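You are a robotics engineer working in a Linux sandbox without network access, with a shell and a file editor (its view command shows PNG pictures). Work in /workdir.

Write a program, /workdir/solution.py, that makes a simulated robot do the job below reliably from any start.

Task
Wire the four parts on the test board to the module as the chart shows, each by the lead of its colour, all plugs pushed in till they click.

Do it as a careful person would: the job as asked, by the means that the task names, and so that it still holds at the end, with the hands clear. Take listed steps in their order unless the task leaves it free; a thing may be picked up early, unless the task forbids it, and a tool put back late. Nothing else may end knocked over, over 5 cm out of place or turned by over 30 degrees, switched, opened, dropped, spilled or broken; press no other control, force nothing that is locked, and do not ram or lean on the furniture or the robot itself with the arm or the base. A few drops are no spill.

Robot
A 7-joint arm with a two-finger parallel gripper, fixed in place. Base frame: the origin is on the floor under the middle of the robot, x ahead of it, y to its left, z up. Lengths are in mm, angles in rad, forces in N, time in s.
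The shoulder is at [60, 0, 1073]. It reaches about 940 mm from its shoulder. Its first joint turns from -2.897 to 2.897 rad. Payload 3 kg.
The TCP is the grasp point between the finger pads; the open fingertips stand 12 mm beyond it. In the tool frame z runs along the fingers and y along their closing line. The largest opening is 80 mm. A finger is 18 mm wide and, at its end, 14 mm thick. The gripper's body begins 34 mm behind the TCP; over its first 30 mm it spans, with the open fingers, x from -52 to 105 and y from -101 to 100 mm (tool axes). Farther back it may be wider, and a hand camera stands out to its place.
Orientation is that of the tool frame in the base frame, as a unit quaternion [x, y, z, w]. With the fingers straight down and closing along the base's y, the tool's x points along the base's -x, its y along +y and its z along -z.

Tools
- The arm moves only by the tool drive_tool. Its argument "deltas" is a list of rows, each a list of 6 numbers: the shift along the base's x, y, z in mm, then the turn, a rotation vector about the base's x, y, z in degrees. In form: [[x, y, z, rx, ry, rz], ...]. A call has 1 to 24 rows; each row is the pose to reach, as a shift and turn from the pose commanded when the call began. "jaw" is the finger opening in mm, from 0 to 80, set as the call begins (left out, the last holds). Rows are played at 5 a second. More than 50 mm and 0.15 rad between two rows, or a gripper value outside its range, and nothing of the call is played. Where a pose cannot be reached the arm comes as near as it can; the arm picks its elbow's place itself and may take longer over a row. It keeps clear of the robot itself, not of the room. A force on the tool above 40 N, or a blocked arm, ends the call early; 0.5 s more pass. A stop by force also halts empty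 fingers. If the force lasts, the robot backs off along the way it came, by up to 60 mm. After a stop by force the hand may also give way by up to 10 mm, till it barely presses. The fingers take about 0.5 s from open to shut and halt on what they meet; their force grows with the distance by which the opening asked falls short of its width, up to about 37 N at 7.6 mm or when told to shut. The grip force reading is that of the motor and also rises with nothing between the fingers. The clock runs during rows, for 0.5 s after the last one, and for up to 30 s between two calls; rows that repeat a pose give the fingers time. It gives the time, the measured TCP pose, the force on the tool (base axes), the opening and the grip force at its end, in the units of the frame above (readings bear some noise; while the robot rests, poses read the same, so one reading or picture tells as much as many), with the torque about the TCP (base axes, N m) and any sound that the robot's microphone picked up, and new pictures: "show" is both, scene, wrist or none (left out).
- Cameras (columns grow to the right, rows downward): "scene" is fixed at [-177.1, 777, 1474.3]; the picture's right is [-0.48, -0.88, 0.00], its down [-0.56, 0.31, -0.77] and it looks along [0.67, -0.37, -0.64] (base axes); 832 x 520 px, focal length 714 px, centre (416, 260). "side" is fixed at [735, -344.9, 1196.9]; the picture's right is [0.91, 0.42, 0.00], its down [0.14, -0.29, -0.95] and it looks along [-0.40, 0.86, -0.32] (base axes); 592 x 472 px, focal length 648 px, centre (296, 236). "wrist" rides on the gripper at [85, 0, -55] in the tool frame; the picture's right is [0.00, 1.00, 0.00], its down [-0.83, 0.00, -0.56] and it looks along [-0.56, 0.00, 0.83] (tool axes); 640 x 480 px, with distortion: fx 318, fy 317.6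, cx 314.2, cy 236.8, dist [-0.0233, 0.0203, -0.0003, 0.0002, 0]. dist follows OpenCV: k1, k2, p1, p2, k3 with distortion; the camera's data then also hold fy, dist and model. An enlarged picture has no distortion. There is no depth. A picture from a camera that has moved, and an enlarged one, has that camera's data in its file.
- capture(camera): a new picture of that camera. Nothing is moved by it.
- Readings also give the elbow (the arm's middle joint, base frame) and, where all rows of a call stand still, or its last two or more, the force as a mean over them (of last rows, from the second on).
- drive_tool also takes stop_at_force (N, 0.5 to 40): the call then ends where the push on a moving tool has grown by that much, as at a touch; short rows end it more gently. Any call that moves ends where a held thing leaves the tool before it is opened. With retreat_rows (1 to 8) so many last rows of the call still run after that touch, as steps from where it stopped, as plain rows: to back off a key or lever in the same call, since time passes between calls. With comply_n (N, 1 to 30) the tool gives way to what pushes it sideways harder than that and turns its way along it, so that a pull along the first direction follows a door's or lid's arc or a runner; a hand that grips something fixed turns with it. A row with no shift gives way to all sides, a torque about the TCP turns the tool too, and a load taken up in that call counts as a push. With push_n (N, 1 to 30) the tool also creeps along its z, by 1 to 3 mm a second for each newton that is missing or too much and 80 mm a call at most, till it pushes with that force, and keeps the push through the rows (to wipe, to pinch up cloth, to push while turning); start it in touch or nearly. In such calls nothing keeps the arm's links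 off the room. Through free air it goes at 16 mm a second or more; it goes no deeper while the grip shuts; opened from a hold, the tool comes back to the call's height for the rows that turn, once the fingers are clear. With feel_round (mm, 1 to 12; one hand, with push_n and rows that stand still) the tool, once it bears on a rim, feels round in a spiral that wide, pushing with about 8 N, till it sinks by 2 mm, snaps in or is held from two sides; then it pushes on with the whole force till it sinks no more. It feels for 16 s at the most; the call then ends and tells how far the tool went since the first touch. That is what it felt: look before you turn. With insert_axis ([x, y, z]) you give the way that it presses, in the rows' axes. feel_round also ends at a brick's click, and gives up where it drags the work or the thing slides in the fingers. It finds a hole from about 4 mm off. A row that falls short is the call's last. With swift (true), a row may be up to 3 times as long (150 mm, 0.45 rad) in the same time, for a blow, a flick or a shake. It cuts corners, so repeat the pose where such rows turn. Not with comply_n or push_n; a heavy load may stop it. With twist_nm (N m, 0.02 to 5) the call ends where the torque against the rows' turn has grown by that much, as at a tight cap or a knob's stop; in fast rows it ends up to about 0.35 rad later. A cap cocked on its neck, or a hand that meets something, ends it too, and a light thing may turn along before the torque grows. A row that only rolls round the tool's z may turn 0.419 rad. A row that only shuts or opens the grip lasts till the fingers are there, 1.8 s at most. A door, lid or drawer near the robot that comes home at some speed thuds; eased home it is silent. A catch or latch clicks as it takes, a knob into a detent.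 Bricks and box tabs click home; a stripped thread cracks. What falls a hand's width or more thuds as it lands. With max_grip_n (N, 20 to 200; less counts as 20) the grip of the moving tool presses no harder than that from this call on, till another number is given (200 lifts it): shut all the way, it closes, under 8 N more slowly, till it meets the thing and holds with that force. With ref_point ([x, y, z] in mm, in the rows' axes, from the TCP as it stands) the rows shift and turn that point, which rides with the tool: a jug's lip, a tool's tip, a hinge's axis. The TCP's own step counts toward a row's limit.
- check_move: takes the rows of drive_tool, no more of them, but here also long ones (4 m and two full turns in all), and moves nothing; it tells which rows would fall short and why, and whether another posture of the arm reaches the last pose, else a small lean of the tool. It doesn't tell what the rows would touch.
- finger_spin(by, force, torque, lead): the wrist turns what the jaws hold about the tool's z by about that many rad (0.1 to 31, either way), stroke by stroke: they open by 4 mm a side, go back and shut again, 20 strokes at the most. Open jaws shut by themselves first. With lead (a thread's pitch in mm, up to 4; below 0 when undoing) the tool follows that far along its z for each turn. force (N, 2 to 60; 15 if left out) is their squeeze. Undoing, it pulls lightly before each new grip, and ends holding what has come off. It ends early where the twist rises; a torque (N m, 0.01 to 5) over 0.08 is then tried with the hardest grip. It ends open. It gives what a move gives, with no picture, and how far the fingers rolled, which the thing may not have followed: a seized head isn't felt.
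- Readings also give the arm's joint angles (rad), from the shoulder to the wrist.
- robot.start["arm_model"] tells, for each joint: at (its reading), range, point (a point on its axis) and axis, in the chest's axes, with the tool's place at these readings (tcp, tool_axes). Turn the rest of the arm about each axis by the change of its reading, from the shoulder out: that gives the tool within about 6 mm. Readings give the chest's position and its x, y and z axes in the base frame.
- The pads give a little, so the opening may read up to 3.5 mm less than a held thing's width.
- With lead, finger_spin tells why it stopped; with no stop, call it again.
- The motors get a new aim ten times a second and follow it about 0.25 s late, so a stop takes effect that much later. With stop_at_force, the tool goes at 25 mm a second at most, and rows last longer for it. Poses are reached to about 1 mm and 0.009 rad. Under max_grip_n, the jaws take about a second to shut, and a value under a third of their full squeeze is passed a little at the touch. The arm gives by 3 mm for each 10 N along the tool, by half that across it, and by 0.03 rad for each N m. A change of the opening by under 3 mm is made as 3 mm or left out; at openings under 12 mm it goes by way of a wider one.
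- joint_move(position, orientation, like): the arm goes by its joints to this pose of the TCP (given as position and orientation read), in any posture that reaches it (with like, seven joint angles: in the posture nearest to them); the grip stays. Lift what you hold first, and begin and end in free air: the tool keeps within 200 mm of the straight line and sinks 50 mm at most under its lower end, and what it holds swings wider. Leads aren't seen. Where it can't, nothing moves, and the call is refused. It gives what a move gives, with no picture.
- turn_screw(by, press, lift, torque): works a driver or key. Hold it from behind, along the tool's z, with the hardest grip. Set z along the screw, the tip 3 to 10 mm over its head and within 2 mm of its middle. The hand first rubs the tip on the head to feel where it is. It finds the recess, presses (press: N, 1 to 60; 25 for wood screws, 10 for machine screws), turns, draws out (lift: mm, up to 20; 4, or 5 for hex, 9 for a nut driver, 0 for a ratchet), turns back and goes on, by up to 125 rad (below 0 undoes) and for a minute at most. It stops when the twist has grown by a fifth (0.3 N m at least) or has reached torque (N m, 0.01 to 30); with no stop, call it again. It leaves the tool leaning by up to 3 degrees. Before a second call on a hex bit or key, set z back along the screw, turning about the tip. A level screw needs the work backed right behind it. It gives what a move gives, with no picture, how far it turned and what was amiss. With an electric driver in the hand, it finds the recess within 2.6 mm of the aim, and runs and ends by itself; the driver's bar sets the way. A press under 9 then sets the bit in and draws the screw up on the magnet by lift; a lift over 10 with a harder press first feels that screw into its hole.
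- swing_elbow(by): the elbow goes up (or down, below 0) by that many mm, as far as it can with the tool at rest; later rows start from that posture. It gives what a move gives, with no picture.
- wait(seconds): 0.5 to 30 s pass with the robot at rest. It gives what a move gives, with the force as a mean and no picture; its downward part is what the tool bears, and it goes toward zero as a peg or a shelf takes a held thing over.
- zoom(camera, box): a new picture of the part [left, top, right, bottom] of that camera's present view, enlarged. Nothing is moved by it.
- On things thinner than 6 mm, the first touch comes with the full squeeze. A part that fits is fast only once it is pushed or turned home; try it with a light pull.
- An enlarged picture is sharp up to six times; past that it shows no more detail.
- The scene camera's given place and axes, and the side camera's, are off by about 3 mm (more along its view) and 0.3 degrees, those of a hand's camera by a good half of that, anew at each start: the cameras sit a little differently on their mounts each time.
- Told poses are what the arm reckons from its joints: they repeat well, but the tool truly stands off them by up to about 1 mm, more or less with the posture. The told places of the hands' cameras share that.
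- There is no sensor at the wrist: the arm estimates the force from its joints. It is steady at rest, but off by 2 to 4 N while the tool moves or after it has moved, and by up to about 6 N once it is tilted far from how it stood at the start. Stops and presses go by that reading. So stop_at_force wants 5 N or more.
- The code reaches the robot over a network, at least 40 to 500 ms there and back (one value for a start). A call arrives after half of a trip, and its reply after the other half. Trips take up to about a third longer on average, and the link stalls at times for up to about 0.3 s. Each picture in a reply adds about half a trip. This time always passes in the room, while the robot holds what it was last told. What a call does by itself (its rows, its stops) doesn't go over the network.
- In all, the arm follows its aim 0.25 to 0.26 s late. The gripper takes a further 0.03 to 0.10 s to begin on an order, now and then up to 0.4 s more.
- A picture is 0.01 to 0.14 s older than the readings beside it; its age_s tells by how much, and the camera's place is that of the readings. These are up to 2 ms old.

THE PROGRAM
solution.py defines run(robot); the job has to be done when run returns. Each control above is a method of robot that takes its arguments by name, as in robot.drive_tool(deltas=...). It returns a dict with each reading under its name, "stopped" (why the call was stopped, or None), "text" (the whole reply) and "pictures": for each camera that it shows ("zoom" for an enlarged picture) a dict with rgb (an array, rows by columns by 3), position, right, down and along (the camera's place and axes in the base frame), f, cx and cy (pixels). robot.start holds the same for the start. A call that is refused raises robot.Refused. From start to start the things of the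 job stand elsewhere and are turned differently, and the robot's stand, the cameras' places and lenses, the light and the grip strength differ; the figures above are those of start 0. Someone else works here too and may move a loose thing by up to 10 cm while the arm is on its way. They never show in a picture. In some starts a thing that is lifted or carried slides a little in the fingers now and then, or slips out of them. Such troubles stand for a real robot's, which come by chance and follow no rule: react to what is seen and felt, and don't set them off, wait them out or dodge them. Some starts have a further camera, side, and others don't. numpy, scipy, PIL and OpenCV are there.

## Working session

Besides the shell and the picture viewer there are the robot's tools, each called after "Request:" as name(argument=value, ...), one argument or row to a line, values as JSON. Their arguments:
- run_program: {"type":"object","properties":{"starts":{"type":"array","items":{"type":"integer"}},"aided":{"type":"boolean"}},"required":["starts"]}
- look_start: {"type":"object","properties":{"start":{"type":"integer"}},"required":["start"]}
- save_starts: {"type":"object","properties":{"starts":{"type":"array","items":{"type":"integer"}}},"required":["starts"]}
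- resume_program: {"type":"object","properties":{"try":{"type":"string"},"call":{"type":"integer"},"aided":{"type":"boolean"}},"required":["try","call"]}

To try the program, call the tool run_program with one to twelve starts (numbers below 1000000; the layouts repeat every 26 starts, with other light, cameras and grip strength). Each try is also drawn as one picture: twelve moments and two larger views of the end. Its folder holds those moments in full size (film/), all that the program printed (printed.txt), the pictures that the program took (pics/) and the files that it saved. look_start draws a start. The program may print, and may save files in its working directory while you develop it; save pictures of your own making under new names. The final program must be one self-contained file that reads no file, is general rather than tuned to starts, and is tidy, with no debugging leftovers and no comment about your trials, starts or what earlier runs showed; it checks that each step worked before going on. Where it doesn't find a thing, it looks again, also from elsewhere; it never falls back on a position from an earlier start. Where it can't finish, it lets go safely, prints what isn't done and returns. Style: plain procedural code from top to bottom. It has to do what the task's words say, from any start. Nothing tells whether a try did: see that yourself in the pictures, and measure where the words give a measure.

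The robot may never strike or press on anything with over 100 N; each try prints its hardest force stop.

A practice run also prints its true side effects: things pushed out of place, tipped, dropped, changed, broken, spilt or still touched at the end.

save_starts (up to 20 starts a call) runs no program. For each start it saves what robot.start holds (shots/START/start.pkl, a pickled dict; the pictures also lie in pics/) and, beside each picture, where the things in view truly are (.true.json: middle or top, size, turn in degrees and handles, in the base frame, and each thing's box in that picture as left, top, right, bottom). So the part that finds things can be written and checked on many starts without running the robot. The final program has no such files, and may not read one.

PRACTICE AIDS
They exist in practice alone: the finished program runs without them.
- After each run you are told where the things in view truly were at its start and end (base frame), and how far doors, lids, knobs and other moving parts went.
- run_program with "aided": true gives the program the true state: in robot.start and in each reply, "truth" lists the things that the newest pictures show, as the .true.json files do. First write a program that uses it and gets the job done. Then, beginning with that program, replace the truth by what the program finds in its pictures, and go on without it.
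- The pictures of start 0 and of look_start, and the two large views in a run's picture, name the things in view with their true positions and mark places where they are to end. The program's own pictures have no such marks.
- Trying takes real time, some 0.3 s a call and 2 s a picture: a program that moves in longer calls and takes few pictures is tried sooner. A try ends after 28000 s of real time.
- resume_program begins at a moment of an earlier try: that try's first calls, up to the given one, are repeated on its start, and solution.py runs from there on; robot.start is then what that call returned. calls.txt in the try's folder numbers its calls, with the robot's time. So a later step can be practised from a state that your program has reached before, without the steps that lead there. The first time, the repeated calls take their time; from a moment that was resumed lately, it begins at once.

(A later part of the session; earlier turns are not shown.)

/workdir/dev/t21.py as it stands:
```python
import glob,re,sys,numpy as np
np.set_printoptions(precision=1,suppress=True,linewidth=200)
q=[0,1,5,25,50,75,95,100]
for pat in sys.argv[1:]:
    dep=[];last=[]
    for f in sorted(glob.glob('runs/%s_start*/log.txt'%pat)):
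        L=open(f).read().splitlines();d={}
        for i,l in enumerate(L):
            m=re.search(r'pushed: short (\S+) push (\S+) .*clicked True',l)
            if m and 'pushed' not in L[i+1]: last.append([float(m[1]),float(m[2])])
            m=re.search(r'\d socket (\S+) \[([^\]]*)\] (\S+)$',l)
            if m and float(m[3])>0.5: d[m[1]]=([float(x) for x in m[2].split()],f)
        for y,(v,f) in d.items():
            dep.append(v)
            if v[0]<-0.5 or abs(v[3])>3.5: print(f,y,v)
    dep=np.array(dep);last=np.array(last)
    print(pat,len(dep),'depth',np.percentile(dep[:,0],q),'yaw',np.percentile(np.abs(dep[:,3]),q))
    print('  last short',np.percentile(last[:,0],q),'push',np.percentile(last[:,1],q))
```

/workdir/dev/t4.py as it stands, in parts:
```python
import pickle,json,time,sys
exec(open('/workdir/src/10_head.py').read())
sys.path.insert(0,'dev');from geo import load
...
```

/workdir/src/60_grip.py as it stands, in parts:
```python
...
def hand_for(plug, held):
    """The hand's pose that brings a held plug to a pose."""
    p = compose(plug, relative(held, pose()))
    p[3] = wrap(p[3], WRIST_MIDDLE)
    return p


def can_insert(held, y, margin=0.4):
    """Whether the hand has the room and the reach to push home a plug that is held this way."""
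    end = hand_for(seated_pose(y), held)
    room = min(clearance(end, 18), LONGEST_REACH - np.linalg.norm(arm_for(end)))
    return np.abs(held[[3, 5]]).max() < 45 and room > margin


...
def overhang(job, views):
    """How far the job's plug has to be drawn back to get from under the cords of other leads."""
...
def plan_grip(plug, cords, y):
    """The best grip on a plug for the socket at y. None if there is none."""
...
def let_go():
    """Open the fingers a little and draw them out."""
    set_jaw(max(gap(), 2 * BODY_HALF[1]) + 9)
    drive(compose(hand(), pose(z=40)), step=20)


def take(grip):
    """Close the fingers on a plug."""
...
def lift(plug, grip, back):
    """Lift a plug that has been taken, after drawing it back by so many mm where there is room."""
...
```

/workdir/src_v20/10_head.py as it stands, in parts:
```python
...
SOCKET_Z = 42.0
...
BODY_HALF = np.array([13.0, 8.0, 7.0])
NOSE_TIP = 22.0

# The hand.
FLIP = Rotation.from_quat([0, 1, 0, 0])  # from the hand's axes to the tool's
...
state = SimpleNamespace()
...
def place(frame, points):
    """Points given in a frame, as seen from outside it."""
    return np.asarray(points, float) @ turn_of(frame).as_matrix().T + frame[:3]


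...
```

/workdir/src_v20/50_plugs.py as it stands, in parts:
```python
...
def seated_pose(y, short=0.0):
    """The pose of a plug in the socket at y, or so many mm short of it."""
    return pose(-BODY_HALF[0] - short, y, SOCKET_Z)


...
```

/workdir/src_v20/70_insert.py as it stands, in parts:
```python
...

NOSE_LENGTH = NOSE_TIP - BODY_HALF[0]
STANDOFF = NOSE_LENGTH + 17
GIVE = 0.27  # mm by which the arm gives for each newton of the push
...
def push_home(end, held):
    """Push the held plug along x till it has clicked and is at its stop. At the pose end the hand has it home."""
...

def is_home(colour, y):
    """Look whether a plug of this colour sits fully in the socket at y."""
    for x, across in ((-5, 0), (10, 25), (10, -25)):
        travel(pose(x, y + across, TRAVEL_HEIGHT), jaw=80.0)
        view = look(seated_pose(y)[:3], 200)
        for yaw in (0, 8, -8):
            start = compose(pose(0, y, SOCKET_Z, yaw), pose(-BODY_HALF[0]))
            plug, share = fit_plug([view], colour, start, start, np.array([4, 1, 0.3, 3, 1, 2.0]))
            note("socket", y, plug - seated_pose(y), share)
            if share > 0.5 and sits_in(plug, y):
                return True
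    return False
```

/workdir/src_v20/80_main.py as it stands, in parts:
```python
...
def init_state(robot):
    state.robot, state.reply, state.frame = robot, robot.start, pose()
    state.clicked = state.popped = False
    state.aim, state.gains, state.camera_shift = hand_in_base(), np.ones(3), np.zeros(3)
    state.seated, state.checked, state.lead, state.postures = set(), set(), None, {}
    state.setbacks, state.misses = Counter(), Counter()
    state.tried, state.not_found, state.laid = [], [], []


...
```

Request:
run_program(
  starts=[200,201,202,203,204,205,206,207,208,209],
)

```text
start 200: the program ran to its end; ended at 516 s after 319 calls; force stops 0; side effects: none; picture: runs/069_start200/film.png
truly, at the start (base frame, mm): red lead middle [317.0, 524.0, 745.0]; red plug middle [418.0, 496.0, 747.0], turned -111.0 degrees; red plug middle [400.0, 449.0, 747.0], turned -111.0 degrees; blue lead middle [479.0, 238.0, 743.0]; blue plug middle [397.0, 310.0, 747.0], turned 61.0 degrees; blue plug middle [373.0, 266.0, 747.0], turned 61.0 degrees; yellow lead middle [244.0, 542.0, 743.0]; yellow plug middle [323.0, 466.0, 747.0], turned -147.0 degrees; yellow plug middle [280.0, 439.0, 747.0], turned -147.0 degrees; green lead middle [571.0, 306.0, 743.0]; green plug middle [524.0, 405.0, 747.0], turned 39.0 degrees; green plug middle [485.0, 373.0, 747.0], turned 39.0 degrees
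truly, at the end (base frame, mm): red lead middle [346.0, 547.0, 761.0]; red plug middle [327.0, 687.0, 782.0], turned -45.0 degrees; red plug middle [492.0, 522.0, 782.0], turned -45.0 degrees; blue lead middle [412.0, 474.0, 765.0]; blue plug middle [552.0, 462.0, 782.0], turned -45.0 degrees; blue plug middle [397.0, 617.0, 782.0], turned -45.0 degrees; yellow lead middle [475.0, 412.0, 762.0]; yellow plug middle [463.0, 551.0, 782.0], turned -45.0 degrees; yellow plug middle [617.0, 397.0, 782.0], turned -45.0 degrees; green lead middle [556.0, 360.0, 771.0]; green plug middle [687.0, 327.0, 782.0], turned 135.0 degrees; green plug middle [522.0, 492.0, 782.0], turned 135.0 degrees; wiring chart middle [737.0, 631.0, 873.0], turned -50.0 degrees
Trying again: injected drop
Trying again: injected drop
Trying again: injected drop
Trying again: the fingers did not close on the plug's sides
Trying again: the fingers did not close on the plug's sides
Trying again: the fingers did not close on the plug's sides
Trying again: injected drop
Done: all plugs are in their sockets.

start 201: the program ran to its end; ended at 466 s after 271 calls; force stops 0; side effects: none; picture: runs/069_start201/film.png
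truly, at the start (base frame, mm): red lead middle [314.0, 671.0, 743.0]; red plug middle [392.0, 595.0, 747.0], turned -147.0 degrees; red plug middle [350.0, 568.0, 747.0], turned -147.0 degrees; blue lead middle [485.0, 368.0, 743.0]; blue plug middle [413.0, 450.0, 747.0], turned 52.0 degrees; blue plug middle [384.0, 408.0, 747.0], turned 54.0 degrees; yellow lead middle [245.0, 586.0, 743.0]; yellow plug middle [325.0, 512.0, 747.0], turned -146.0 degrees; yellow plug middle [284.0, 484.0, 747.0], turned -146.0 degrees; green lead middle [515.0, 381.0, 745.0]; green plug middle [499.0, 487.0, 747.0], turned 20.0 degrees; green plug middle [452.0, 472.0, 747.0], turned 24.0 degrees
truly, at the end (base frame, mm): red lead middle [352.0, 641.0, 769.0]; red plug middle [327.0, 758.0, 782.0], turned -45.0 degrees; red plug middle [492.0, 593.0, 782.0], turned -45.0 degrees; blue lead middle [411.0, 547.0, 762.0]; blue plug middle [551.0, 533.0, 782.0], turned -45.0 degrees; blue plug middle [397.0, 687.0, 782.0], turned -45.0 degrees; yellow lead middle [475.0, 481.0, 764.0]; yellow plug middle [462.0, 622.0, 782.0], turned -45.0 degrees; yellow plug middle [617.0, 468.0, 782.0], turned -45.0 degrees; green lead middle [545.0, 418.0, 761.0]; green plug middle [687.0, 397.0, 782.0], turned -46.0 degrees; green plug middle [522.0, 563.0, 782.0], turned -45.0 degrees; wiring chart middle [621.0, 801.0, 873.0], turned -41.0 degrees
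Trying again: injected drop
Trying again: injected drop
Trying again: injected drop
Trying again: the plug was lost or held back on the way
Trying again: injected drop
Done: all plugs are in their sockets.

start 202: the program ran to its end; ended at 585 s after 357 calls; force stops 0; side effects: none; picture: runs/069_start202/film.png
truly, at the start (base frame, mm): red lead middle [373.0, 521.0, 743.0]; red plug middle [455.0, 449.0, 747.0], turned -144.0 degrees; red plug middle [415.0, 420.0, 747.0], turned -144.0 degrees; blue lead middle [557.0, 169.0, 743.0]; blue plug middle [488.0, 253.0, 747.0], turned 52.0 degrees; blue plug middle [457.0, 213.0, 747.0], turned 52.0 degrees; yellow lead middle [404.0, 396.0, 743.0]; yellow plug middle [506.0, 392.0, 747.0], turned -160.0 degrees; yellow plug middle [459.0, 375.0, 747.0], turned -160.0 degrees; green lead middle [640.0, 263.0, 743.0]; green plug middle [574.0, 354.0, 747.0], turned 57.0 degrees; green plug middle [547.0, 312.0, 747.0], turned 57.0 degrees
truly, at the end (base frame, mm): red lead middle [421.0, 471.0, 760.0]; red plug middle [397.0, 616.0, 782.0], turned -44.0 degrees; red plug middle [563.0, 451.0, 782.0], turned -45.0 degrees; blue lead middle [481.0, 405.0, 763.0]; blue plug middle [622.0, 392.0, 782.0], turned -45.0 degrees; blue plug middle [468.0, 546.0, 782.0], turned -45.0 degrees; yellow lead middle [568.0, 334.0, 763.0]; yellow plug middle [533.0, 481.0, 782.0], turned -45.0 degrees; yellow plug middle [687.0, 327.0, 782.0], turned -45.0 degrees; green lead middle [641.0, 286.0, 764.0]; green plug middle [758.0, 256.0, 782.0], turned -45.0 degrees; green plug middle [593.0, 421.0, 782.0], turned -45.0 degrees; wiring chart middle [789.0, 606.0, 873.0], turned -40.0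 degrees
Trying again: the plug was lost or held back on the way
Trying again: injected drop
Trying again: injected drop
Trying again: the fingers did not get down to the plug
Trying again: the fingers did not get down to the plug
Trying again: the fingers did not get down to the plug
Trying again: injected drop
Done: all plugs are in their sockets.

start 203: the program ran to its end; ended at 370 s after 251 calls; force stops 0; side effects: none; picture: runs/069_start203/film.png
truly, at the start (base frame, mm): red lead middle [236.0, 561.0, 744.0]; red plug middle [338.0, 518.0, 747.0], turned -124.0 degrees; red plug middle [307.0, 478.0, 747.0], turned -127.0 degrees; blue lead middle [296.0, 221.0, 743.0]; blue plug middle [289.0, 330.0, 747.0], turned 16.0 degrees; blue plug middle [241.0, 316.0, 747.0], turned 16.0 degrees; yellow lead middle [203.0, 495.0, 744.0]; yellow plug middle [280.0, 419.0, 747.0], turned -146.0 degrees; yellow plug middle [239.0, 392.0, 747.0], turned -148.0 degrees; green lead middle [407.0, 337.0, 743.0]; green plug middle [396.0, 446.0, 747.0], turned 19.0 degrees; green plug middle [349.0, 429.0, 747.0], turned 19.0 degrees
truly, at the end (base frame, mm): red lead middle [294.0, 543.0, 770.0]; red plug middle [256.0, 687.0, 782.0], turned -44.0 degrees; red plug middle [421.0, 522.0, 782.0], turned -45.0 degrees; blue lead middle [339.0, 474.0, 775.0]; blue plug middle [481.0, 463.0, 782.0], turned -45.0 degrees; blue plug middle [327.0, 617.0, 782.0], turned -45.0 degrees; yellow lead middle [397.0, 442.0, 773.0]; yellow plug middle [392.0, 552.0, 782.0], turned -45.0 degrees; yellow plug middle [546.0, 397.0, 782.0], turned -45.0 degrees; green lead middle [473.0, 349.0, 762.0]; green plug middle [617.0, 327.0, 782.0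], turned -45.0 degrees; green plug middle [451.0, 492.0, 782.0], turned -45.0 degrees; wiring chart middle [597.0, 746.0, 873.0], turned -48.0 degrees
Trying again: injected drop
Trying again: injected drop
Done: all plugs are in their sockets.

start 204: the program ran to its end; ended at 418 s after 278 calls; force stops 0; side effects: none; picture: runs/069_start204/film.png
truly, at the start (base frame, mm): red lead middle [374.0, 609.0, 743.0]; red plug middle [463.0, 546.0, 747.0], turned -139.0 degrees; red plug middle [426.0, 512.0, 747.0], turned -139.0 degrees; blue lead middle [537.0, 263.0, 743.0]; blue plug middle [465.0, 344.0, 747.0], turned 54.0 degrees; blue plug middle [436.0, 304.0, 747.0], turned 54.0 degrees; yellow lead middle [341.0, 467.0, 743.0]; yellow plug middle [415.0, 387.0, 747.0], turned -150.0 degrees; yellow plug middle [372.0, 363.0, 747.0], turned -150.0 degrees; green lead middle [613.0, 351.0, 743.0]; green plug middle [533.0, 429.0, 747.0], turned 67.0 degrees; green plug middle [513.0, 382.0, 747.0], turned 67.0 degrees
truly, at the end (base frame, mm): red lead middle [394.0, 612.0, 764.0]; red plug middle [362.0, 723.0, 782.0], turned -44.0 degrees; red plug middle [527.0, 558.0, 782.0], turned -45.0 degrees; blue lead middle [446.0, 512.0, 762.0]; blue plug middle [587.0, 498.0, 782.0], turned -45.0 degrees; blue plug middle [432.0, 652.0, 782.0], turned -45.0 degrees; yellow lead middle [511.0, 446.0, 764.0]; yellow plug middle [497.0, 587.0, 782.0], turned -45.0 degrees; yellow plug middle [652.0, 433.0, 782.0], turned -45.0 degrees; green lead middle [606.0, 393.0, 763.0]; green plug middle [723.0, 362.0, 782.0], turned -45.0 degrees; green plug middle [557.0, 528.0, 782.0], turned -45.0 degrees; wiring chart middle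 [758.0, 687.0, 873.0], turned -38.0 degrees
Trying again: injected drop
Trying again: injected drop
Trying again: injected drop
Trying again: injected drop
Done: all plugs are in their sockets.

start 205: the program ran to its end; ended at 488 s after 316 calls; force stops 0; side effects: none; picture: runs/069_start205/film.png
truly, at the start (base frame, mm): red lead middle [445.0, 558.0, 748.0]; red plug middle [518.0, 476.0, 747.0], turned -156.0 degrees; red plug middle [472.0, 456.0, 747.0], turned -156.0 degrees; blue lead middle [586.0, 232.0, 743.0]; blue plug middle [507.0, 307.0, 747.0], turned 60.0 degrees; blue plug middle [481.0, 264.0, 747.0], turned 60.0 degrees; yellow lead middle [321.0, 547.0, 743.0]; yellow plug middle [385.0, 459.0, 747.0], turned -157.0 degrees; yellow plug middle [339.0, 439.0, 747.0], turned -157.0 degrees; green lead middle [642.0, 295.0, 743.0]; green plug middle [573.0, 380.0, 747.0], turned 53.0 degrees; green plug middle [542.0, 340.0, 747.0], turned 53.0 degrees
truly, at the end (base frame, mm): red lead middle [443.0, 556.0, 778.0]; red plug middle [397.0, 687.0, 782.0], turned -45.0 degrees; red plug middle [562.0, 520.0, 783.0], turned 137.0 degrees; blue lead middle [481.0, 475.0, 765.0]; blue plug middle [622.0, 463.0, 782.0], turned -45.0 degrees; blue plug middle [468.0, 617.0, 782.0], turned -45.0 degrees; yellow lead middle [565.0, 433.0, 768.0]; yellow plug middle [533.0, 552.0, 782.0], turned -45.0 degrees; yellow plug middle [687.0, 397.0, 782.0], turned -45.0 degrees; green lead middle [615.0, 348.0, 763.0]; green plug middle [758.0, 327.0, 782.0], turned -45.0 degrees; green plug middle [592.0, 492.0, 782.0], turned -45.0 degrees; wiring chart middle [719.0, 696.0, 873.0], turned -41.0 degrees
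Trying again: the fingers did not get down to the plug
Trying again: injected drop
Trying again: injected drop
Trying again: injected drop
Trying again: injected drop
Done: all plugs are in their sockets.

start 206: the program ran to its end; ended at 358 s after 262 calls; force stops 0; side effects: none; picture: runs/069_start206/film.png
truly, at the start (base frame, mm): red lead middle [364.0, 539.0, 743.0]; red plug middle [443.0, 460.0, 747.0], turned -156.0 degrees; red plug middle [397.0, 440.0, 747.0], turned -156.0 degrees; blue lead middle [492.0, 133.0, 743.0]; blue plug middle [494.0, 242.0, 747.0], turned 12.0 degrees; blue plug middle [445.0, 231.0, 747.0], turned 12.0 degrees; yellow lead middle [309.0, 419.0, 743.0]; yellow plug middle [395.0, 351.0, 747.0], turned -142.0 degrees; yellow plug middle [355.0, 320.0, 747.0], turned -142.0 degrees; green lead middle [544.0, 317.0, 743.0]; green plug middle [478.0, 404.0, 747.0], turned 50.0 degrees; green plug middle [446.0, 366.0, 747.0], turned 50.0 degrees
truly, at the end (base frame, mm): red lead middle [423.0, 477.0, 764.0]; red plug middle [397.0, 616.0, 782.0], turned -44.0 degrees; red plug middle [563.0, 451.0, 782.0], turned -45.0 degrees; blue lead middle [481.0, 405.0, 765.0]; blue plug middle [622.0, 392.0, 782.0], turned -45.0 degrees; blue plug middle [468.0, 546.0, 782.0], turned -45.0 degrees; yellow lead middle [546.0, 340.0, 765.0]; yellow plug middle [533.0, 481.0, 782.0], turned -45.0 degrees; yellow plug middle [687.0, 327.0, 782.0], turned -45.0 degrees; green lead middle [614.0, 285.0, 772.0]; green plug middle [758.0, 256.0, 782.0], turned 134.0 degrees; green plug middle [592.0, 421.0, 781.0], turned -45.0 degrees; wiring chart middle [765.0, 637.0, 873.0], turned -53.0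 degrees
Trying again: injected drop
Trying again: injected drop
Trying again: injected drop
Trying again: injected drop
Done: all plugs are in their sockets.

start 207: the program ran to its end; ended at 447 s after 287 calls; force stops 0; side effects: none; picture: runs/069_start207/film.png
truly, at the start (base frame, mm): red lead middle [372.0, 631.0, 743.0]; red plug middle [443.0, 543.0, 747.0], turned -172.0 degrees; red plug middle [394.0, 536.0, 747.0], turned -172.0 degrees; blue lead middle [605.0, 197.0, 743.0]; blue plug middle [570.0, 300.0, 747.0], turned 31.0 degrees; blue plug middle [528.0, 274.0, 747.0], turned 31.0 degrees; yellow lead middle [314.0, 539.0, 743.0]; yellow plug middle [388.0, 460.0, 747.0], turned -150.0 degrees; yellow plug middle [345.0, 435.0, 747.0], turned -150.0 degrees; green lead middle [604.0, 377.0, 743.0]; green plug middle [543.0, 467.0, 747.0], turned 47.0 degrees; green plug middle [509.0, 431.0, 747.0], turned 47.0 degrees
truly, at the end (base frame, mm): red lead middle [426.0, 544.0, 765.0]; red plug middle [397.0, 687.0, 782.0], turned -44.0 degrees; red plug middle [563.0, 522.0, 782.0], turned -45.0 degrees; blue lead middle [481.0, 476.0, 763.0]; blue plug middle [622.0, 462.0, 782.0], turned -46.0 degrees; blue plug middle [468.0, 617.0, 782.0], turned -45.0 degrees; yellow lead middle [546.0, 411.0, 763.0]; yellow plug middle [533.0, 551.0, 782.0], turned -45.0 degrees; yellow plug middle [687.0, 397.0, 782.0], turned -45.0 degrees; green lead middle [648.0, 358.0, 759.0]; green plug middle [758.0, 327.0, 782.0], turned -45.0 degrees; green plug middle [592.0, 492.0, 781.0], turned -44.0 degrees; wiring chart middle [693.0, 759.0, 873.0], turned -38.0 degrees
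Trying again: injected drop
Trying again: injected drop
Trying again: injected drop
Done: all plugs are in their sockets.

start 208: the program ran to its end; ended at 444 s after 282 calls; force stops 0; side effects: none; picture: runs/069_start208/film.png
truly, at the start (base frame, mm): red lead middle [307.0, 546.0, 744.0]; red plug middle [411.0, 511.0, 747.0], turned -122.0 degrees; red plug middle [384.0, 469.0, 747.0], turned -122.0 degrees; blue lead middle [472.0, 282.0, 744.0]; blue plug middle [377.0, 335.0, 747.0], turned 71.0 degrees; blue plug middle [364.0, 288.0, 747.0], turned 74.0 degrees; yellow lead middle [243.0, 509.0, 744.0]; yellow plug middle [317.0, 429.0, 747.0], turned -152.0 degrees; yellow plug middle [274.0, 404.0, 747.0], turned -150.0 degrees; green lead middle [532.0, 302.0, 743.0]; green plug middle [490.0, 402.0, 747.0], turned 35.0 degrees; green plug middle [449.0, 372.0, 747.0], turned 38.0 degrees
truly, at the end (base frame, mm): red lead middle [312.0, 579.0, 763.0]; red plug middle [291.0, 723.0, 782.0], turned -45.0 degrees; red plug middle [457.0, 557.0, 782.0], turned -45.0 degrees; blue lead middle [421.0, 509.0, 783.0]; blue plug middle [516.0, 498.0, 782.0], turned -45.0 degrees; blue plug middle [362.0, 652.0, 782.0], turned -45.0 degrees; yellow lead middle [437.0, 458.0, 763.0]; yellow plug middle [427.0, 587.0, 782.0], turned -45.0 degrees; yellow plug middle [581.0, 433.0, 782.0], turned -45.0 degrees; green lead middle [509.0, 412.0, 777.0]; green plug middle [652.0, 362.0, 782.0], turned -46.0 degrees; green plug middle [487.0, 527.0, 782.0], turned -45.0 degrees; wiring chart middle [593.0, 806.0, 873.0], turned -37.0 degrees
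Trying again: the fingers did not close on the plug's sides
Trying again: injected drop
Trying again: injected drop
Trying again: injected drop
Trying again: injected drop
Done: all plugs are in their sockets.

start 209: the program ran to its end; ended at 487 s after 305 calls; force stops 0; side effects: none; picture: runs/069_start209/film.png
truly, at the start (base frame, mm): red lead middle [246.0, 537.0, 744.0]; red plug middle [355.0, 537.0, 747.0], turned -104.0 degrees; red plug middle [343.0, 489.0, 747.0], turned -103.0 degrees; blue lead middle [447.0, 274.0, 743.0]; blue plug middle [356.0, 335.0, 747.0], turned 69.0 degrees; blue plug middle [338.0, 288.0, 747.0], turned 69.0 degrees; yellow lead middle [228.0, 517.0, 745.0]; yellow plug middle [295.0, 431.0, 747.0], turned -153.0 degrees; yellow plug middle [251.0, 411.0, 747.0], turned -155.0 degrees; green lead middle [574.0, 327.0, 743.0]; green plug middle [484.0, 392.0, 747.0], turned 75.0 degrees; green plug middle [471.0, 344.0, 747.0], turned 75.0 degrees
truly, at the end (base frame, mm): red lead middle [348.0, 544.0, 763.0]; red plug middle [326.0, 687.0, 782.0], turned -45.0 degrees; red plug middle [492.0, 522.0, 782.0], turned -45.0 degrees; blue lead middle [412.0, 473.0, 769.0]; blue plug middle [551.0, 463.0, 782.0], turned -45.0 degrees; blue plug middle [397.0, 617.0, 782.0], turned -45.0 degrees; yellow lead middle [475.0, 412.0, 761.0]; yellow plug middle [462.0, 552.0, 782.0], turned -45.0 degrees; yellow plug middle [617.0, 398.0, 782.0], turned -45.0 degrees; green lead middle [555.0, 351.0, 770.0]; green plug middle [687.0, 327.0, 782.0], turned -45.0 degrees; green plug middle [522.0, 492.0, 782.0], turned 135.0 degrees; wiring chart middle [737.0, 645.0, 873.0], turned -55.0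 degrees
Trying again: injected drop
Trying again: injected drop
Trying again: injected drop
Trying again: injected drop
Done: all plugs are in their sockets.
```

```bash
cd /workdir && python3 dev/t21.py 068 069; grep -E "[0-9] socket |EV|TROUBLE|pop|plug .* for" runs/069_start205/log.txt | tr -s ' ' | cut -c1-170; for r in 47 158 174; do echo == $r; grep -v -E ' fit |pushed|aim|check|plan |loose| held \[' runs/068_start$r/log.txt | grep -B6 -A1 -E "TROUBLE the plug was lost" | tr -s ' ' | cut -c1-170; done; cat runs/069_start205/log.txt | tail -24 | grep -n zoom; ls runs/069_start205/pics | tail -4
```

```text
068 48 depth [0.  0.  0.1 0.2 0.3 0.4 0.8 0.8] yaw [0.  0.  0.1 0.1 0.2 0.3 0.8 1.1]
  last short [-2.9 -1.8 -1.1 -0.7 -0.5 -0.3  0.   0.2] push [ 6.7  8.7  9.4 11.1 18.6 20.8 22.9 24.5]
runs/069_start205/log.txt 21.00 [-1.0, -0.8, 0.2, 2.3, 0.0, 0.1]
runs/069_start207/log.txt -21.00 [-1.1, -0.1, -0.3, 1.0, 0.2, 0.3]
069 80 depth [-1.1 -1.  -0.   0.3  0.4  0.6  0.7  0.9] yaw [0.  0.  0.  0.1 0.2 0.3 0.8 2.3]
  last short [-2.7 -1.8 -1.2 -0.7 -0.4 -0.2  0.1  0.5] push [ 8.6  8.7  9.  10.6 18.2 20.9 22.6 23.9]
 20 27.8 plug red [ -76.4 20. 7.1 -111.2 0.4 1.3] for 255.00
 51 71.8 plug red [-154.1 54.6 7.1 -108.5 0.7 0.3] for 21.00
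 72 102.3 plug green [-106.7 -87.3 6.3 97.7 -0.1 1. ] for -255.00
 93 135.9 plug green [-182.1 -104.4 6.8 114.8 -1.1 0.9] for -21.00
 99 152.9 TROUBLE the fingers did not get down to the plug
106 164.6 plug green [-182.2 -104.6 7.5 115. 2. -0.2] for -21.00
110 164.6 EV nudge 17.70 [-192.7 -63.2 13.7 25. 0. 0. ] [-180. -90.4 13.7 25. 0. 0. ]
120 193.8 plug green [-170.2 -125.5 6.8 135.8 -0.3 0.9] for -21.00
126 202.7 EV drop at [-140. -110. 75. 110.]
127 203.9 TROUBLE injected drop
134 215.5 plug green [-155.2 -97.3 7.6 115.4 1. 0. ] for -21.00
140 226.6 EV drop at [-63. -27. 75. 9.]
141 227.8 TROUBLE injected drop
149 238.6 plug green [-48.8 -5. 7.9 89.9 0.5 -0.3] for -21.00
150 238.6 EV tow 24.66 [ -95.8 -114.3 12.7 41.9 0. 0. ] [-60. -45. 0. 0. 0. 0.]
163 262.8 plug green [-73.7 -64.5 7. 59.4 0.5 0.2] for -21.00
185 292.9 plug yellow [-182.2 101.3 6.9 -112. 0.3 1.5] for 63.00
191 302.6 EV drop at [-136. 94. 75. -72.]
192 304.0 TROUBLE injected drop
199 314.0 plug yellow [-137.7 85.4 7.4 -94.5 0.7 -0.2] for 63.00
205 325.2 EV drop at [-48. 63. 58. -0.]
206 326.6 TROUBLE injected drop
215 337.8 plug yellow [-58. 51.5 7. -69.5 1.2 0.4] for 63.00
219 344.6 EV back 17.50
238 375.6 plug yellow [-227.6 114.1 7.5 221.8 0.5 0.7] for -155.00
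261 412.3 plug blue [-204.7 -92. 7. 104.8 -0.5 0.6] for -63.00
282 443.8 plug blue [-256. -101.7 7.1 128.2 -0.4 0.6] for 155.00
301 473.9 socket -255.00 [ 0.7 0.1 -0.1 -0.1 0. 0.2] 0.85
303 475.6 socket -155.00 [ 0.7 0.2 -0.2 -0. 0. 0.6] 0.81
305 477.2 socket -63.00 [ 0.5 -0. 0. -0. -0. 0.3] 0.77
307 478.7 socket -21.00 [ 0.4 0.2 -0.1 0.2 0. 0.4] 0.85
309 480.1 socket 21.00 [-1. -0.8 0.2 2.3 0. 0.1] 0.80
311 481.5 socket 63.00 [ 0.3 0.2 -0. -0.4 -0.1 0.7] 0.67
313 483.1 socket 155.00 [ 0.6 0.1 -0.1 0.2 0.2 0.5] 0.85
315 484.9 socket 255.00 [ 0.7 0.2 -0.2 0.2 0.1 0. ] 0.85
== 47
 65 99.8 grip [-87. -18.5 17.9 64. -8.8 -10.7] 21.80 [ 3. 0. -11. 0. 10. 0.] 1 crowd 0
 66 102.2 play 3 {'jaw': 21.8} -> [-93.1 -20.1 45. 64. -9.1 -10.5] F [ 0.4 -0. 0. ] gap 22.00 None None 
 67 104.5 play 8 {'stop_at_force': 9} -> [-87.3 -18.3 17.9 64. -8.9 -10.5] F [1.1 1.1 1.3] gap 22.00 None None 
 68 106.0 play 3 {'jaw': 0.0} -> [-87.3 -18.9 18.6 64. -8.7 -10.6] F [0.1 1.5 2.1] gap 15.70 None None 
 69 107.7 play 5 {} -> [-94.5 -20. 74.6 64.1 0.2 -0.1] F [ 1.6 0.4 -1.8] gap 15.70 None None 
 70 110.0 play 13 {} -> [ -61.8 -216.5 74.1 10.6 -8.2 -0. ] F [-0.3 0.8 -0.1] gap 0.00 stopped in row 9: the held thing left the tool; the commanded pose is None 
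 70 110.0 TROUBLE the plug was lost or held back on the way
 71 111.3 play 3 {} -> [ -61.8 -216.9 104.9 10.6 -8.2 -0. ] F [-0.2 0.9 -1.5] gap 0.00 None None 
== 158
 85 114.7 grip [-154.1 51.7 18.8 -102.9 0. 19. ] 20.00 [ 3. 0. -10. 0. 0. 0.] 10 crowd 0
 86 116.7 play 4 {'jaw': 20.0} -> [-178.1 57.2 54.5 -102.7 0.2 18.8] F [1.4 0.6 1.1] gap 19.80 None None 
 87 119.1 play 9 {'stop_at_force': 9} -> [-169.9 55. 27.7 -102.9 0.2 18.7] F [-0.5 1.1 -0.6] gap 19.80 None None 
 88 121.8 play 11 {} -> [-153.2 51.8 20.9 -102.8 0.1 19.5] F [ 2.3 -1.4 3.5] gap 20.30 None None 
 89 123.4 play 3 {'jaw': 0.0} -> [-152.6 51.4 22.5 -102.9 0.4 19.4] F [ 2.1 -0.6 7. ] gap 15.40 None None 
 90 125.1 play 6 {} -> [-163.6 54.3 74. -103.1 -0.1 -0.1] F [-0.2 0.5 -0.6] gap 0.00 stopped in row 6: the held thing left the tool; the commanded pose is None 
 90 125.1 TROUBLE the plug was lost or held back on the way
 91 126.2 play 3 {} -> [-163.9 54.4 105.2 -103.1 0. 0. ] F [ 0.8 0.6 -0.1] gap 0.00 None None 
== 174
106 192.1 plug yellow [-170.7 103.3 7. -102.7 0.5 -1.3] for 63.00
107 192.1 grip [-169.6 107.5 14.9 -102.5 -9.5 -1.4] 21.50 [ 3. 0. -8.5 0. 10. 0. ] 1 crowd 0
108 195.4 play 3 {'jaw': 21.5} -> [-167.4 111.4 42.3 -102.4 -9.5 -1.3] F [-0.1 0.1 2. ] gap 22.00 None None 
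109 198.0 play 8 {'stop_at_force': 9} -> [-169.7 107.2 14.5 -102.4 -9.5 -1.3] F [ 0.6 -0.6 -0.5] gap 22.00 None None 
110 199.7 play 3 {'jaw': 0.0} -> [-169.6 107.2 14.6 -102.4 -9.5 -1.3] F [ 0.5 -0.4 -0.5] gap 15.20 None None 
111 201.7 play 5 {} -> [-167.7 112. 75.3 -102.3 -0.2 0.1] F [ 0.6 -1.3 0.1] gap 0.00 stopped in row 5: the held thing left the tool; the commanded pose is None 
111 201.7 TROUBLE the plug was lost or held back on the way
112 203.4 play 3 {} -> [-167.9 111.6 104.7 -102.3 -0.2 0.1] F [-0.7 -1.1 -1.4] gap 0.00 None None 
355_zoom.json
355_zoom.png
357_zoom.json
357_zoom.png
```

```bash
cd /workdir && grep -n "sits_in" src/*.py; sed -n '/^def connect/,/^def free_the_hand/p' src/80_main.py; cat dev/e13.py; grep -E "[0-9] socket " runs/069_start207/log.txt | tr -s ' '; grep -E "^29[5-9] |^30[01] " runs/069_start205/log.txt | tr -s ' ' | cut -c1-150;  grep -E "^26[3-9] |^27[01] " runs/069_start207/log.txt | tr -s ' ' | cut -c1-150
```

```text
src/50_plugs.py:168:def sits_in(plug, y):
src/50_plugs.py:239:        if plug is not None and not any(sits_in(plug, y) for y in state.seated):
src/70_insert.py:70:            if share > 0.5 and sits_in(plug, y):
src/80_main.py:75:    if sits_in(job.plug, job.y):
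def connect(job):
    """Take one plug and put it into its socket. False if it was only moved to where it can be taken better."""
    state.lead = job.colour
    plug, views = inspect_plug(job.colour, job.plug, side=(-1) ** state.setbacks[job.y])
    if plug is None:
        uncover(job)
        raise Trouble(f"the {job.colour} plug is not where it was seen")
    job.plug = plug
    note("plug", job.colour, job.plug, "for", job.y)
    if sits_in(job.plug, job.y):
        state.checked.add(job.y)
        return True
    state.checked.clear()
    cords = cords_round(job, views)
    grip = plan_grip(job.plug, cords, job.y)
    if grip is None or state.misses[job.y] >= (1 if grip.crowd > 50 else 3):
        state.misses[job.y] = 0
        by_board = plug[0] > BOARD_FRONT - 28 and state.setbacks[job.y] % 3 < 2
        if not (by_board and tow(job)):
            nudge(job, cords)
        return False
    note("grip", grip.path[-1], grip.opening, grip.held, len(grip.path), "crowd", int(grip.crowd))
    state.misses[job.y] += 1
    take(grip)
    state.misses[job.y] = 0
    sticks_in_socket = job.plug[0] > -NOSE_TIP - 2 and job.plug[2] > SOCKET_Z - 8
    lift(job.plug, grip, NOSE_LENGTH + 6 if sticks_in_socket else overhang(job, views))
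    if can_insert(grip.held, job.y):
        return plug_in(job, grip.held)
    lay_down(job, grip.held)
    return False


def free_the_hand(job):
MOST_ROUNDS = 3
def run(robot):
    resume(robot)
    try:
        wire(WIRING)
    except Trouble as t:
        print(t)
272 431.7 socket -255.00 [ 0.3 -0.1 -0.3 -0. 0.2 -0.1] 0.85
274 434.1 socket -155.00 [ 0.1 -0. -0.2 -0.2 0.1 -0. ] 0.85
276 436.0 socket -63.00 [-0.1 0.1 -0.1 -0.6 -0. -1.6] 0.70
278 437.5 socket -21.00 [-1.1 -0.1 -0.3 1. 0.2 0.3] 0.84
280 439.0 socket 21.00 [ 0.3 -0.1 -0. -0.3 0. -0. ] 0.73
282 440.5 socket 63.00 [ 0.2 -0.2 -0. 0.1 0. -0.3] 0.72
284 442.2 socket 155.00 [ 0.2 0.1 -0.1 0.2 0.1 -0. ] 0.85
286 443.8 socket 255.00 [ 0.4 -0.1 -0.2 0.7 0.1 -0.1] 0.85
295 464.3 play 2 {} -> [-16. 154.6 49.5 -0.2 -9.8 0.9] F [-1.8 1.6 -0.8] gap 15.50 None None 
296 465.7 play 3 {'jaw': 25.0} -> [-16.1 154.5 49.5 -0.2 -9.8 0.9] F [-1. 2. -1.] gap 25.40 None None 
297 467.1 play 4 {} -> [-22.6 153.6 88.3 -0.2 -9.8 0.9] F [-0.8 1.4 -0.6] gap 25.40 None None 
298 469.4 play 9 {'jaw': 80.0} -> [-120.1 -0.1 300.4 -0.1 20.1 -0.2] F [-0.4 1.3 0.3] gap 79.70 None None 
299 471.4 POSTURE True [ 1.3 0.6 -0.7 1.4 0.3 1.6 -0.2] -> [0.808, 0.466, -0.042, 1.454, 0.012, 1.571, -0.019] [-120. -0.3 300. -0.1 20. -0.1]
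300 473.9 play 10 {'jaw': 80.0} -> [ -5.6 -254.4 104.6 0.2 -0.1 -0. ] F [-0.6 2.1 -2.1] gap 79.70 None None 
301 473.9 socket -255.00 [ 0.7 0.1 -0.1 -0.1 0. 0.2] 0.85
263 418.1 play 4 {} -> [ -20.9 -154.8 51.1 0.1 -4.3 0.2] F [-15.3 1.6 1.3] gap 15.20 None None 
263 418.1 pushed: short 4.33 push 14.78 off [-0. -0.2 0.1 0.3 0.3] clicked False
264 419.5 play 4 {} -> [ -16.7 -154.8 51. 0. -4.4 0.2] F [-13.9 1.5 2.6] gap 15.20 None snap 
264 419.5 pushed: short 0.16 push 13.36 off [ 0. -0.3 -0. 0.2 0.3] clicked True
265 420.7 play 3 {} -> [ -16.7 -154.8 51. 0.1 -4.2 0.2] F [-24.5 3.8 5.5] gap 15.20 None None 
265 420.7 pushed: short 0.09 push 23.90 off [-0. -0.3 0.1 0.4 0.4] clicked True
266 421.7 play 2 {} -> [ -16.7 -154.8 51. 0. -4.3 0.3] F [-2.9 0.4 -0.1] gap 15.20 None None 
267 422.9 play 3 {'jaw': 25.0} -> [ -16.7 -154.9 51. 0. -4.3 0.3] F [-1.6 -0.7 -0.4] gap 25.10 None None 
268 424.3 play 4 {} -> [ -20. -154.8 90.3 0. -4.3 0.3] F [-0.4 -1.1 -0.1] gap 25.10 None None 
269 426.8 play 9 {'jaw': 80.0} -> [-120.1 -0.3 300.5 -0.1 20. -0.2] F [ 0.8 0.4 -0.8] gap 80.20 None None 
270 428.3 POSTURE True [ 1.2 0.5 -0.5 1.4 0.2 1.6 -0.1] -> [0.827, 0.473, -0.068, 1.443, 0.023, 1.581, -0.031] [-119.7 0.1 299.9 0.1 20.3 0.1]
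271 431.7 play 10 {'jaw': 80.0} -> [ -5. -254. 104.8 -0.1 -0.4 -0. ] F [0.5 1.2 0.5] gap 80.20 None None 
```

```bash
cd /workdir && python3 - <<'E'
def sub(p,old,new):
    s=open(p).read(); assert s.count(old)==1,(p,old); open(p,'w').write(s.replace(old,new))
sub('src/50_plugs.py','''def sits_in(plug, y):
    """Whether a plug in this pose is fully in the socket at y; its cord may pull it askew."""
    depth, aside, above = place(plug, [BODY_HALF[0], 0, 0]) - [0, y, SOCKET_Z]
    return -1.2 < depth < 2.5 and abs(aside) < 5 and abs(above) < 4 and np.abs(plug[3:5]).max() < 15
''','''def sticks_in(plug, y, short=NOSE_LENGTH - 2):
    """Whether a plug in this pose is in the socket at y, but for so many mm; its cord may pull it askew."""
    depth, aside, above = place(plug, [BODY_HALF[0], 0, 0]) - [0, y, SOCKET_Z]
    return -short < depth < 2.5 and abs(aside) < 5 and abs(above) < 4 and np.abs(plug[3:5]).max() < 15


def sits_in(plug, y):
    """Whether a plug is fully in the socket at y. Once it has been pressed again, more is put down to the camera."""
    return sticks_in(plug, y, 0.6 + 0.3 * state.pressed[y])
''')
sub('src/50_plugs.py','not any(sits_in(plug, y) for y in state.seated)','not any(sticks_in(plug, y) for y in state.seated)')
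sub('src/70_insert.py','NOSE_LENGTH = NOSE_TIP - BODY_HALF[0]\n','')
sub('src/10_head.py','NOSE_TIP = 22.0\n','NOSE_TIP = 22.0\nNOSE_LENGTH = NOSE_TIP - BODY_HALF[0]\n')
sub('src/70_insert.py','''def is_home(colour, y):''','''def press_again(job, grip):
    """Push home a plug that has been drawn part of the way out of its socket. False if it can't be gripped for that."""
    state.pressed[job.y] += 1
    if grip is None or not can_insert(grip.held, job.y):
        return False
    take(grip)
    push_home(hand_for(seated_pose(job.y), grip.held), grip.held)
    let_go()
    return True


def is_home(colour, y):''')
sub('src/80_main.py','''    grip = plan_grip(job.plug, cords, job.y)
''','''    grip = plan_grip(job.plug, cords, job.y)
    if sticks_in(job.plug, job.y) and state.pressed[job.y] < 2:
        return press_again(job, grip)
''')
sub('src/80_main.py','state.setbacks, state.misses = Counter(), Counter()','state.setbacks, state.misses, state.pressed = Counter(), Counter(), Counter()')
sub('src/80_main.py','''    sticks_in_socket = job.plug[0] > -NOSE_TIP - 2 and job.plug[2] > SOCKET_Z - 8
    lift(job.plug, grip, NOSE_LENGTH + 6 if sticks_in_socket else overhang(job, views))''','''    at_socket = job.plug[0] > -NOSE_TIP - 2 and job.plug[2] > SOCKET_Z - 8
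    lift(job.plug, grip, NOSE_LENGTH + 6 if at_socket else overhang(job, views))''')
E
ALL=255,155,63,21,-21,-63,-155,-255
python3 dev/mkres.py 69_205:298:$ALL 69_207:269:$ALL && sed 's/MOST_ROUNDS = 3/MOST_ROUNDS = 8/' dev/e13.py > dev/e15.py && python3 dev/build.py dev/res.py dev/e15.py
```

```text
1541 lines
```

Request:
resume_program(
  try="069_start205",
  call=298,
)

```text
start 205: the program ran to its end; ended at 524 s after 53 calls; force stops 0; side effects: none; picture: runs/070_start205/film.png
truly, at the start (base frame, mm): red lead middle [445.0, 558.0, 748.0]; red plug middle [518.0, 476.0, 747.0], turned -156.0 degrees; red plug middle [472.0, 456.0, 747.0], turned -156.0 degrees; blue lead middle [586.0, 232.0, 743.0]; blue plug middle [507.0, 307.0, 747.0], turned 60.0 degrees; blue plug middle [481.0, 264.0, 747.0], turned 60.0 degrees; yellow lead middle [321.0, 547.0, 743.0]; yellow plug middle [385.0, 459.0, 747.0], turned -157.0 degrees; yellow plug middle [339.0, 439.0, 747.0], turned -157.0 degrees; green lead middle [642.0, 295.0, 743.0]; green plug middle [573.0, 380.0, 747.0], turned 53.0 degrees; green plug middle [542.0, 340.0, 747.0], turned 53.0 degrees
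truly, at the end (base frame, mm): red lead middle [444.0, 556.0, 777.0]; red plug middle [397.0, 687.0, 782.0], turned -45.0 degrees; red plug middle [563.0, 522.0, 782.0], turned 135.0 degrees; blue lead middle [481.0, 476.0, 763.0]; blue plug middle [622.0, 463.0, 782.0], turned -45.0 degrees; blue plug middle [468.0, 617.0, 782.0], turned -45.0 degrees; yellow lead middle [566.0, 431.0, 767.0]; yellow plug middle [533.0, 552.0, 782.0], turned -45.0 degrees; yellow plug middle [687.0, 397.0, 782.0], turned -45.0 degrees; green lead middle [615.0, 348.0, 763.0]; green plug middle [758.0, 327.0, 782.0], turned -45.0 degrees; green plug middle [592.0, 492.0, 782.0], turned -45.0 degrees; wiring chart middle [719.0, 696.0, 873.0], turned -41.0 degrees; notebook middle [435.0, 1015.0, 746.0], turned -37.0 degrees
```

Request:
resume_program(
  try="069_start207",
  call=269,
)

```text
start 207: the program ran to its end; ended at 459 s after 28 calls; force stops 0; side effects: none; picture: runs/071_start207/film.png
truly, at the start (base frame, mm): red lead middle [372.0, 631.0, 743.0]; red plug middle [443.0, 543.0, 747.0], turned -172.0 degrees; red plug middle [394.0, 536.0, 747.0], turned -172.0 degrees; blue lead middle [605.0, 197.0, 743.0]; blue plug middle [570.0, 300.0, 747.0], turned 31.0 degrees; blue plug middle [528.0, 274.0, 747.0], turned 31.0 degrees; yellow lead middle [314.0, 539.0, 743.0]; yellow plug middle [388.0, 460.0, 747.0], turned -150.0 degrees; yellow plug middle [345.0, 435.0, 747.0], turned -150.0 degrees; green lead middle [604.0, 377.0, 743.0]; green plug middle [543.0, 467.0, 747.0], turned 47.0 degrees; green plug middle [509.0, 431.0, 747.0], turned 47.0 degrees
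truly, at the end (base frame, mm): red lead middle [426.0, 544.0, 765.0]; red plug middle [397.0, 687.0, 782.0], turned -44.0 degrees; red plug middle [563.0, 522.0, 782.0], turned -45.0 degrees; blue lead middle [481.0, 476.0, 763.0]; blue plug middle [622.0, 462.0, 782.0], turned -46.0 degrees; blue plug middle [468.0, 617.0, 782.0], turned -45.0 degrees; yellow lead middle [546.0, 411.0, 763.0]; yellow plug middle [533.0, 551.0, 782.0], turned -45.0 degrees; yellow plug middle [687.0, 397.0, 782.0], turned -45.0 degrees; green lead middle [648.0, 358.0, 759.0]; green plug middle [758.0, 327.0, 782.0], turned -45.0 degrees; green plug middle [592.0, 492.0, 781.0], turned -44.0 degrees; wiring chart middle [693.0, 759.0, 873.0], turned -38.0 degrees
```

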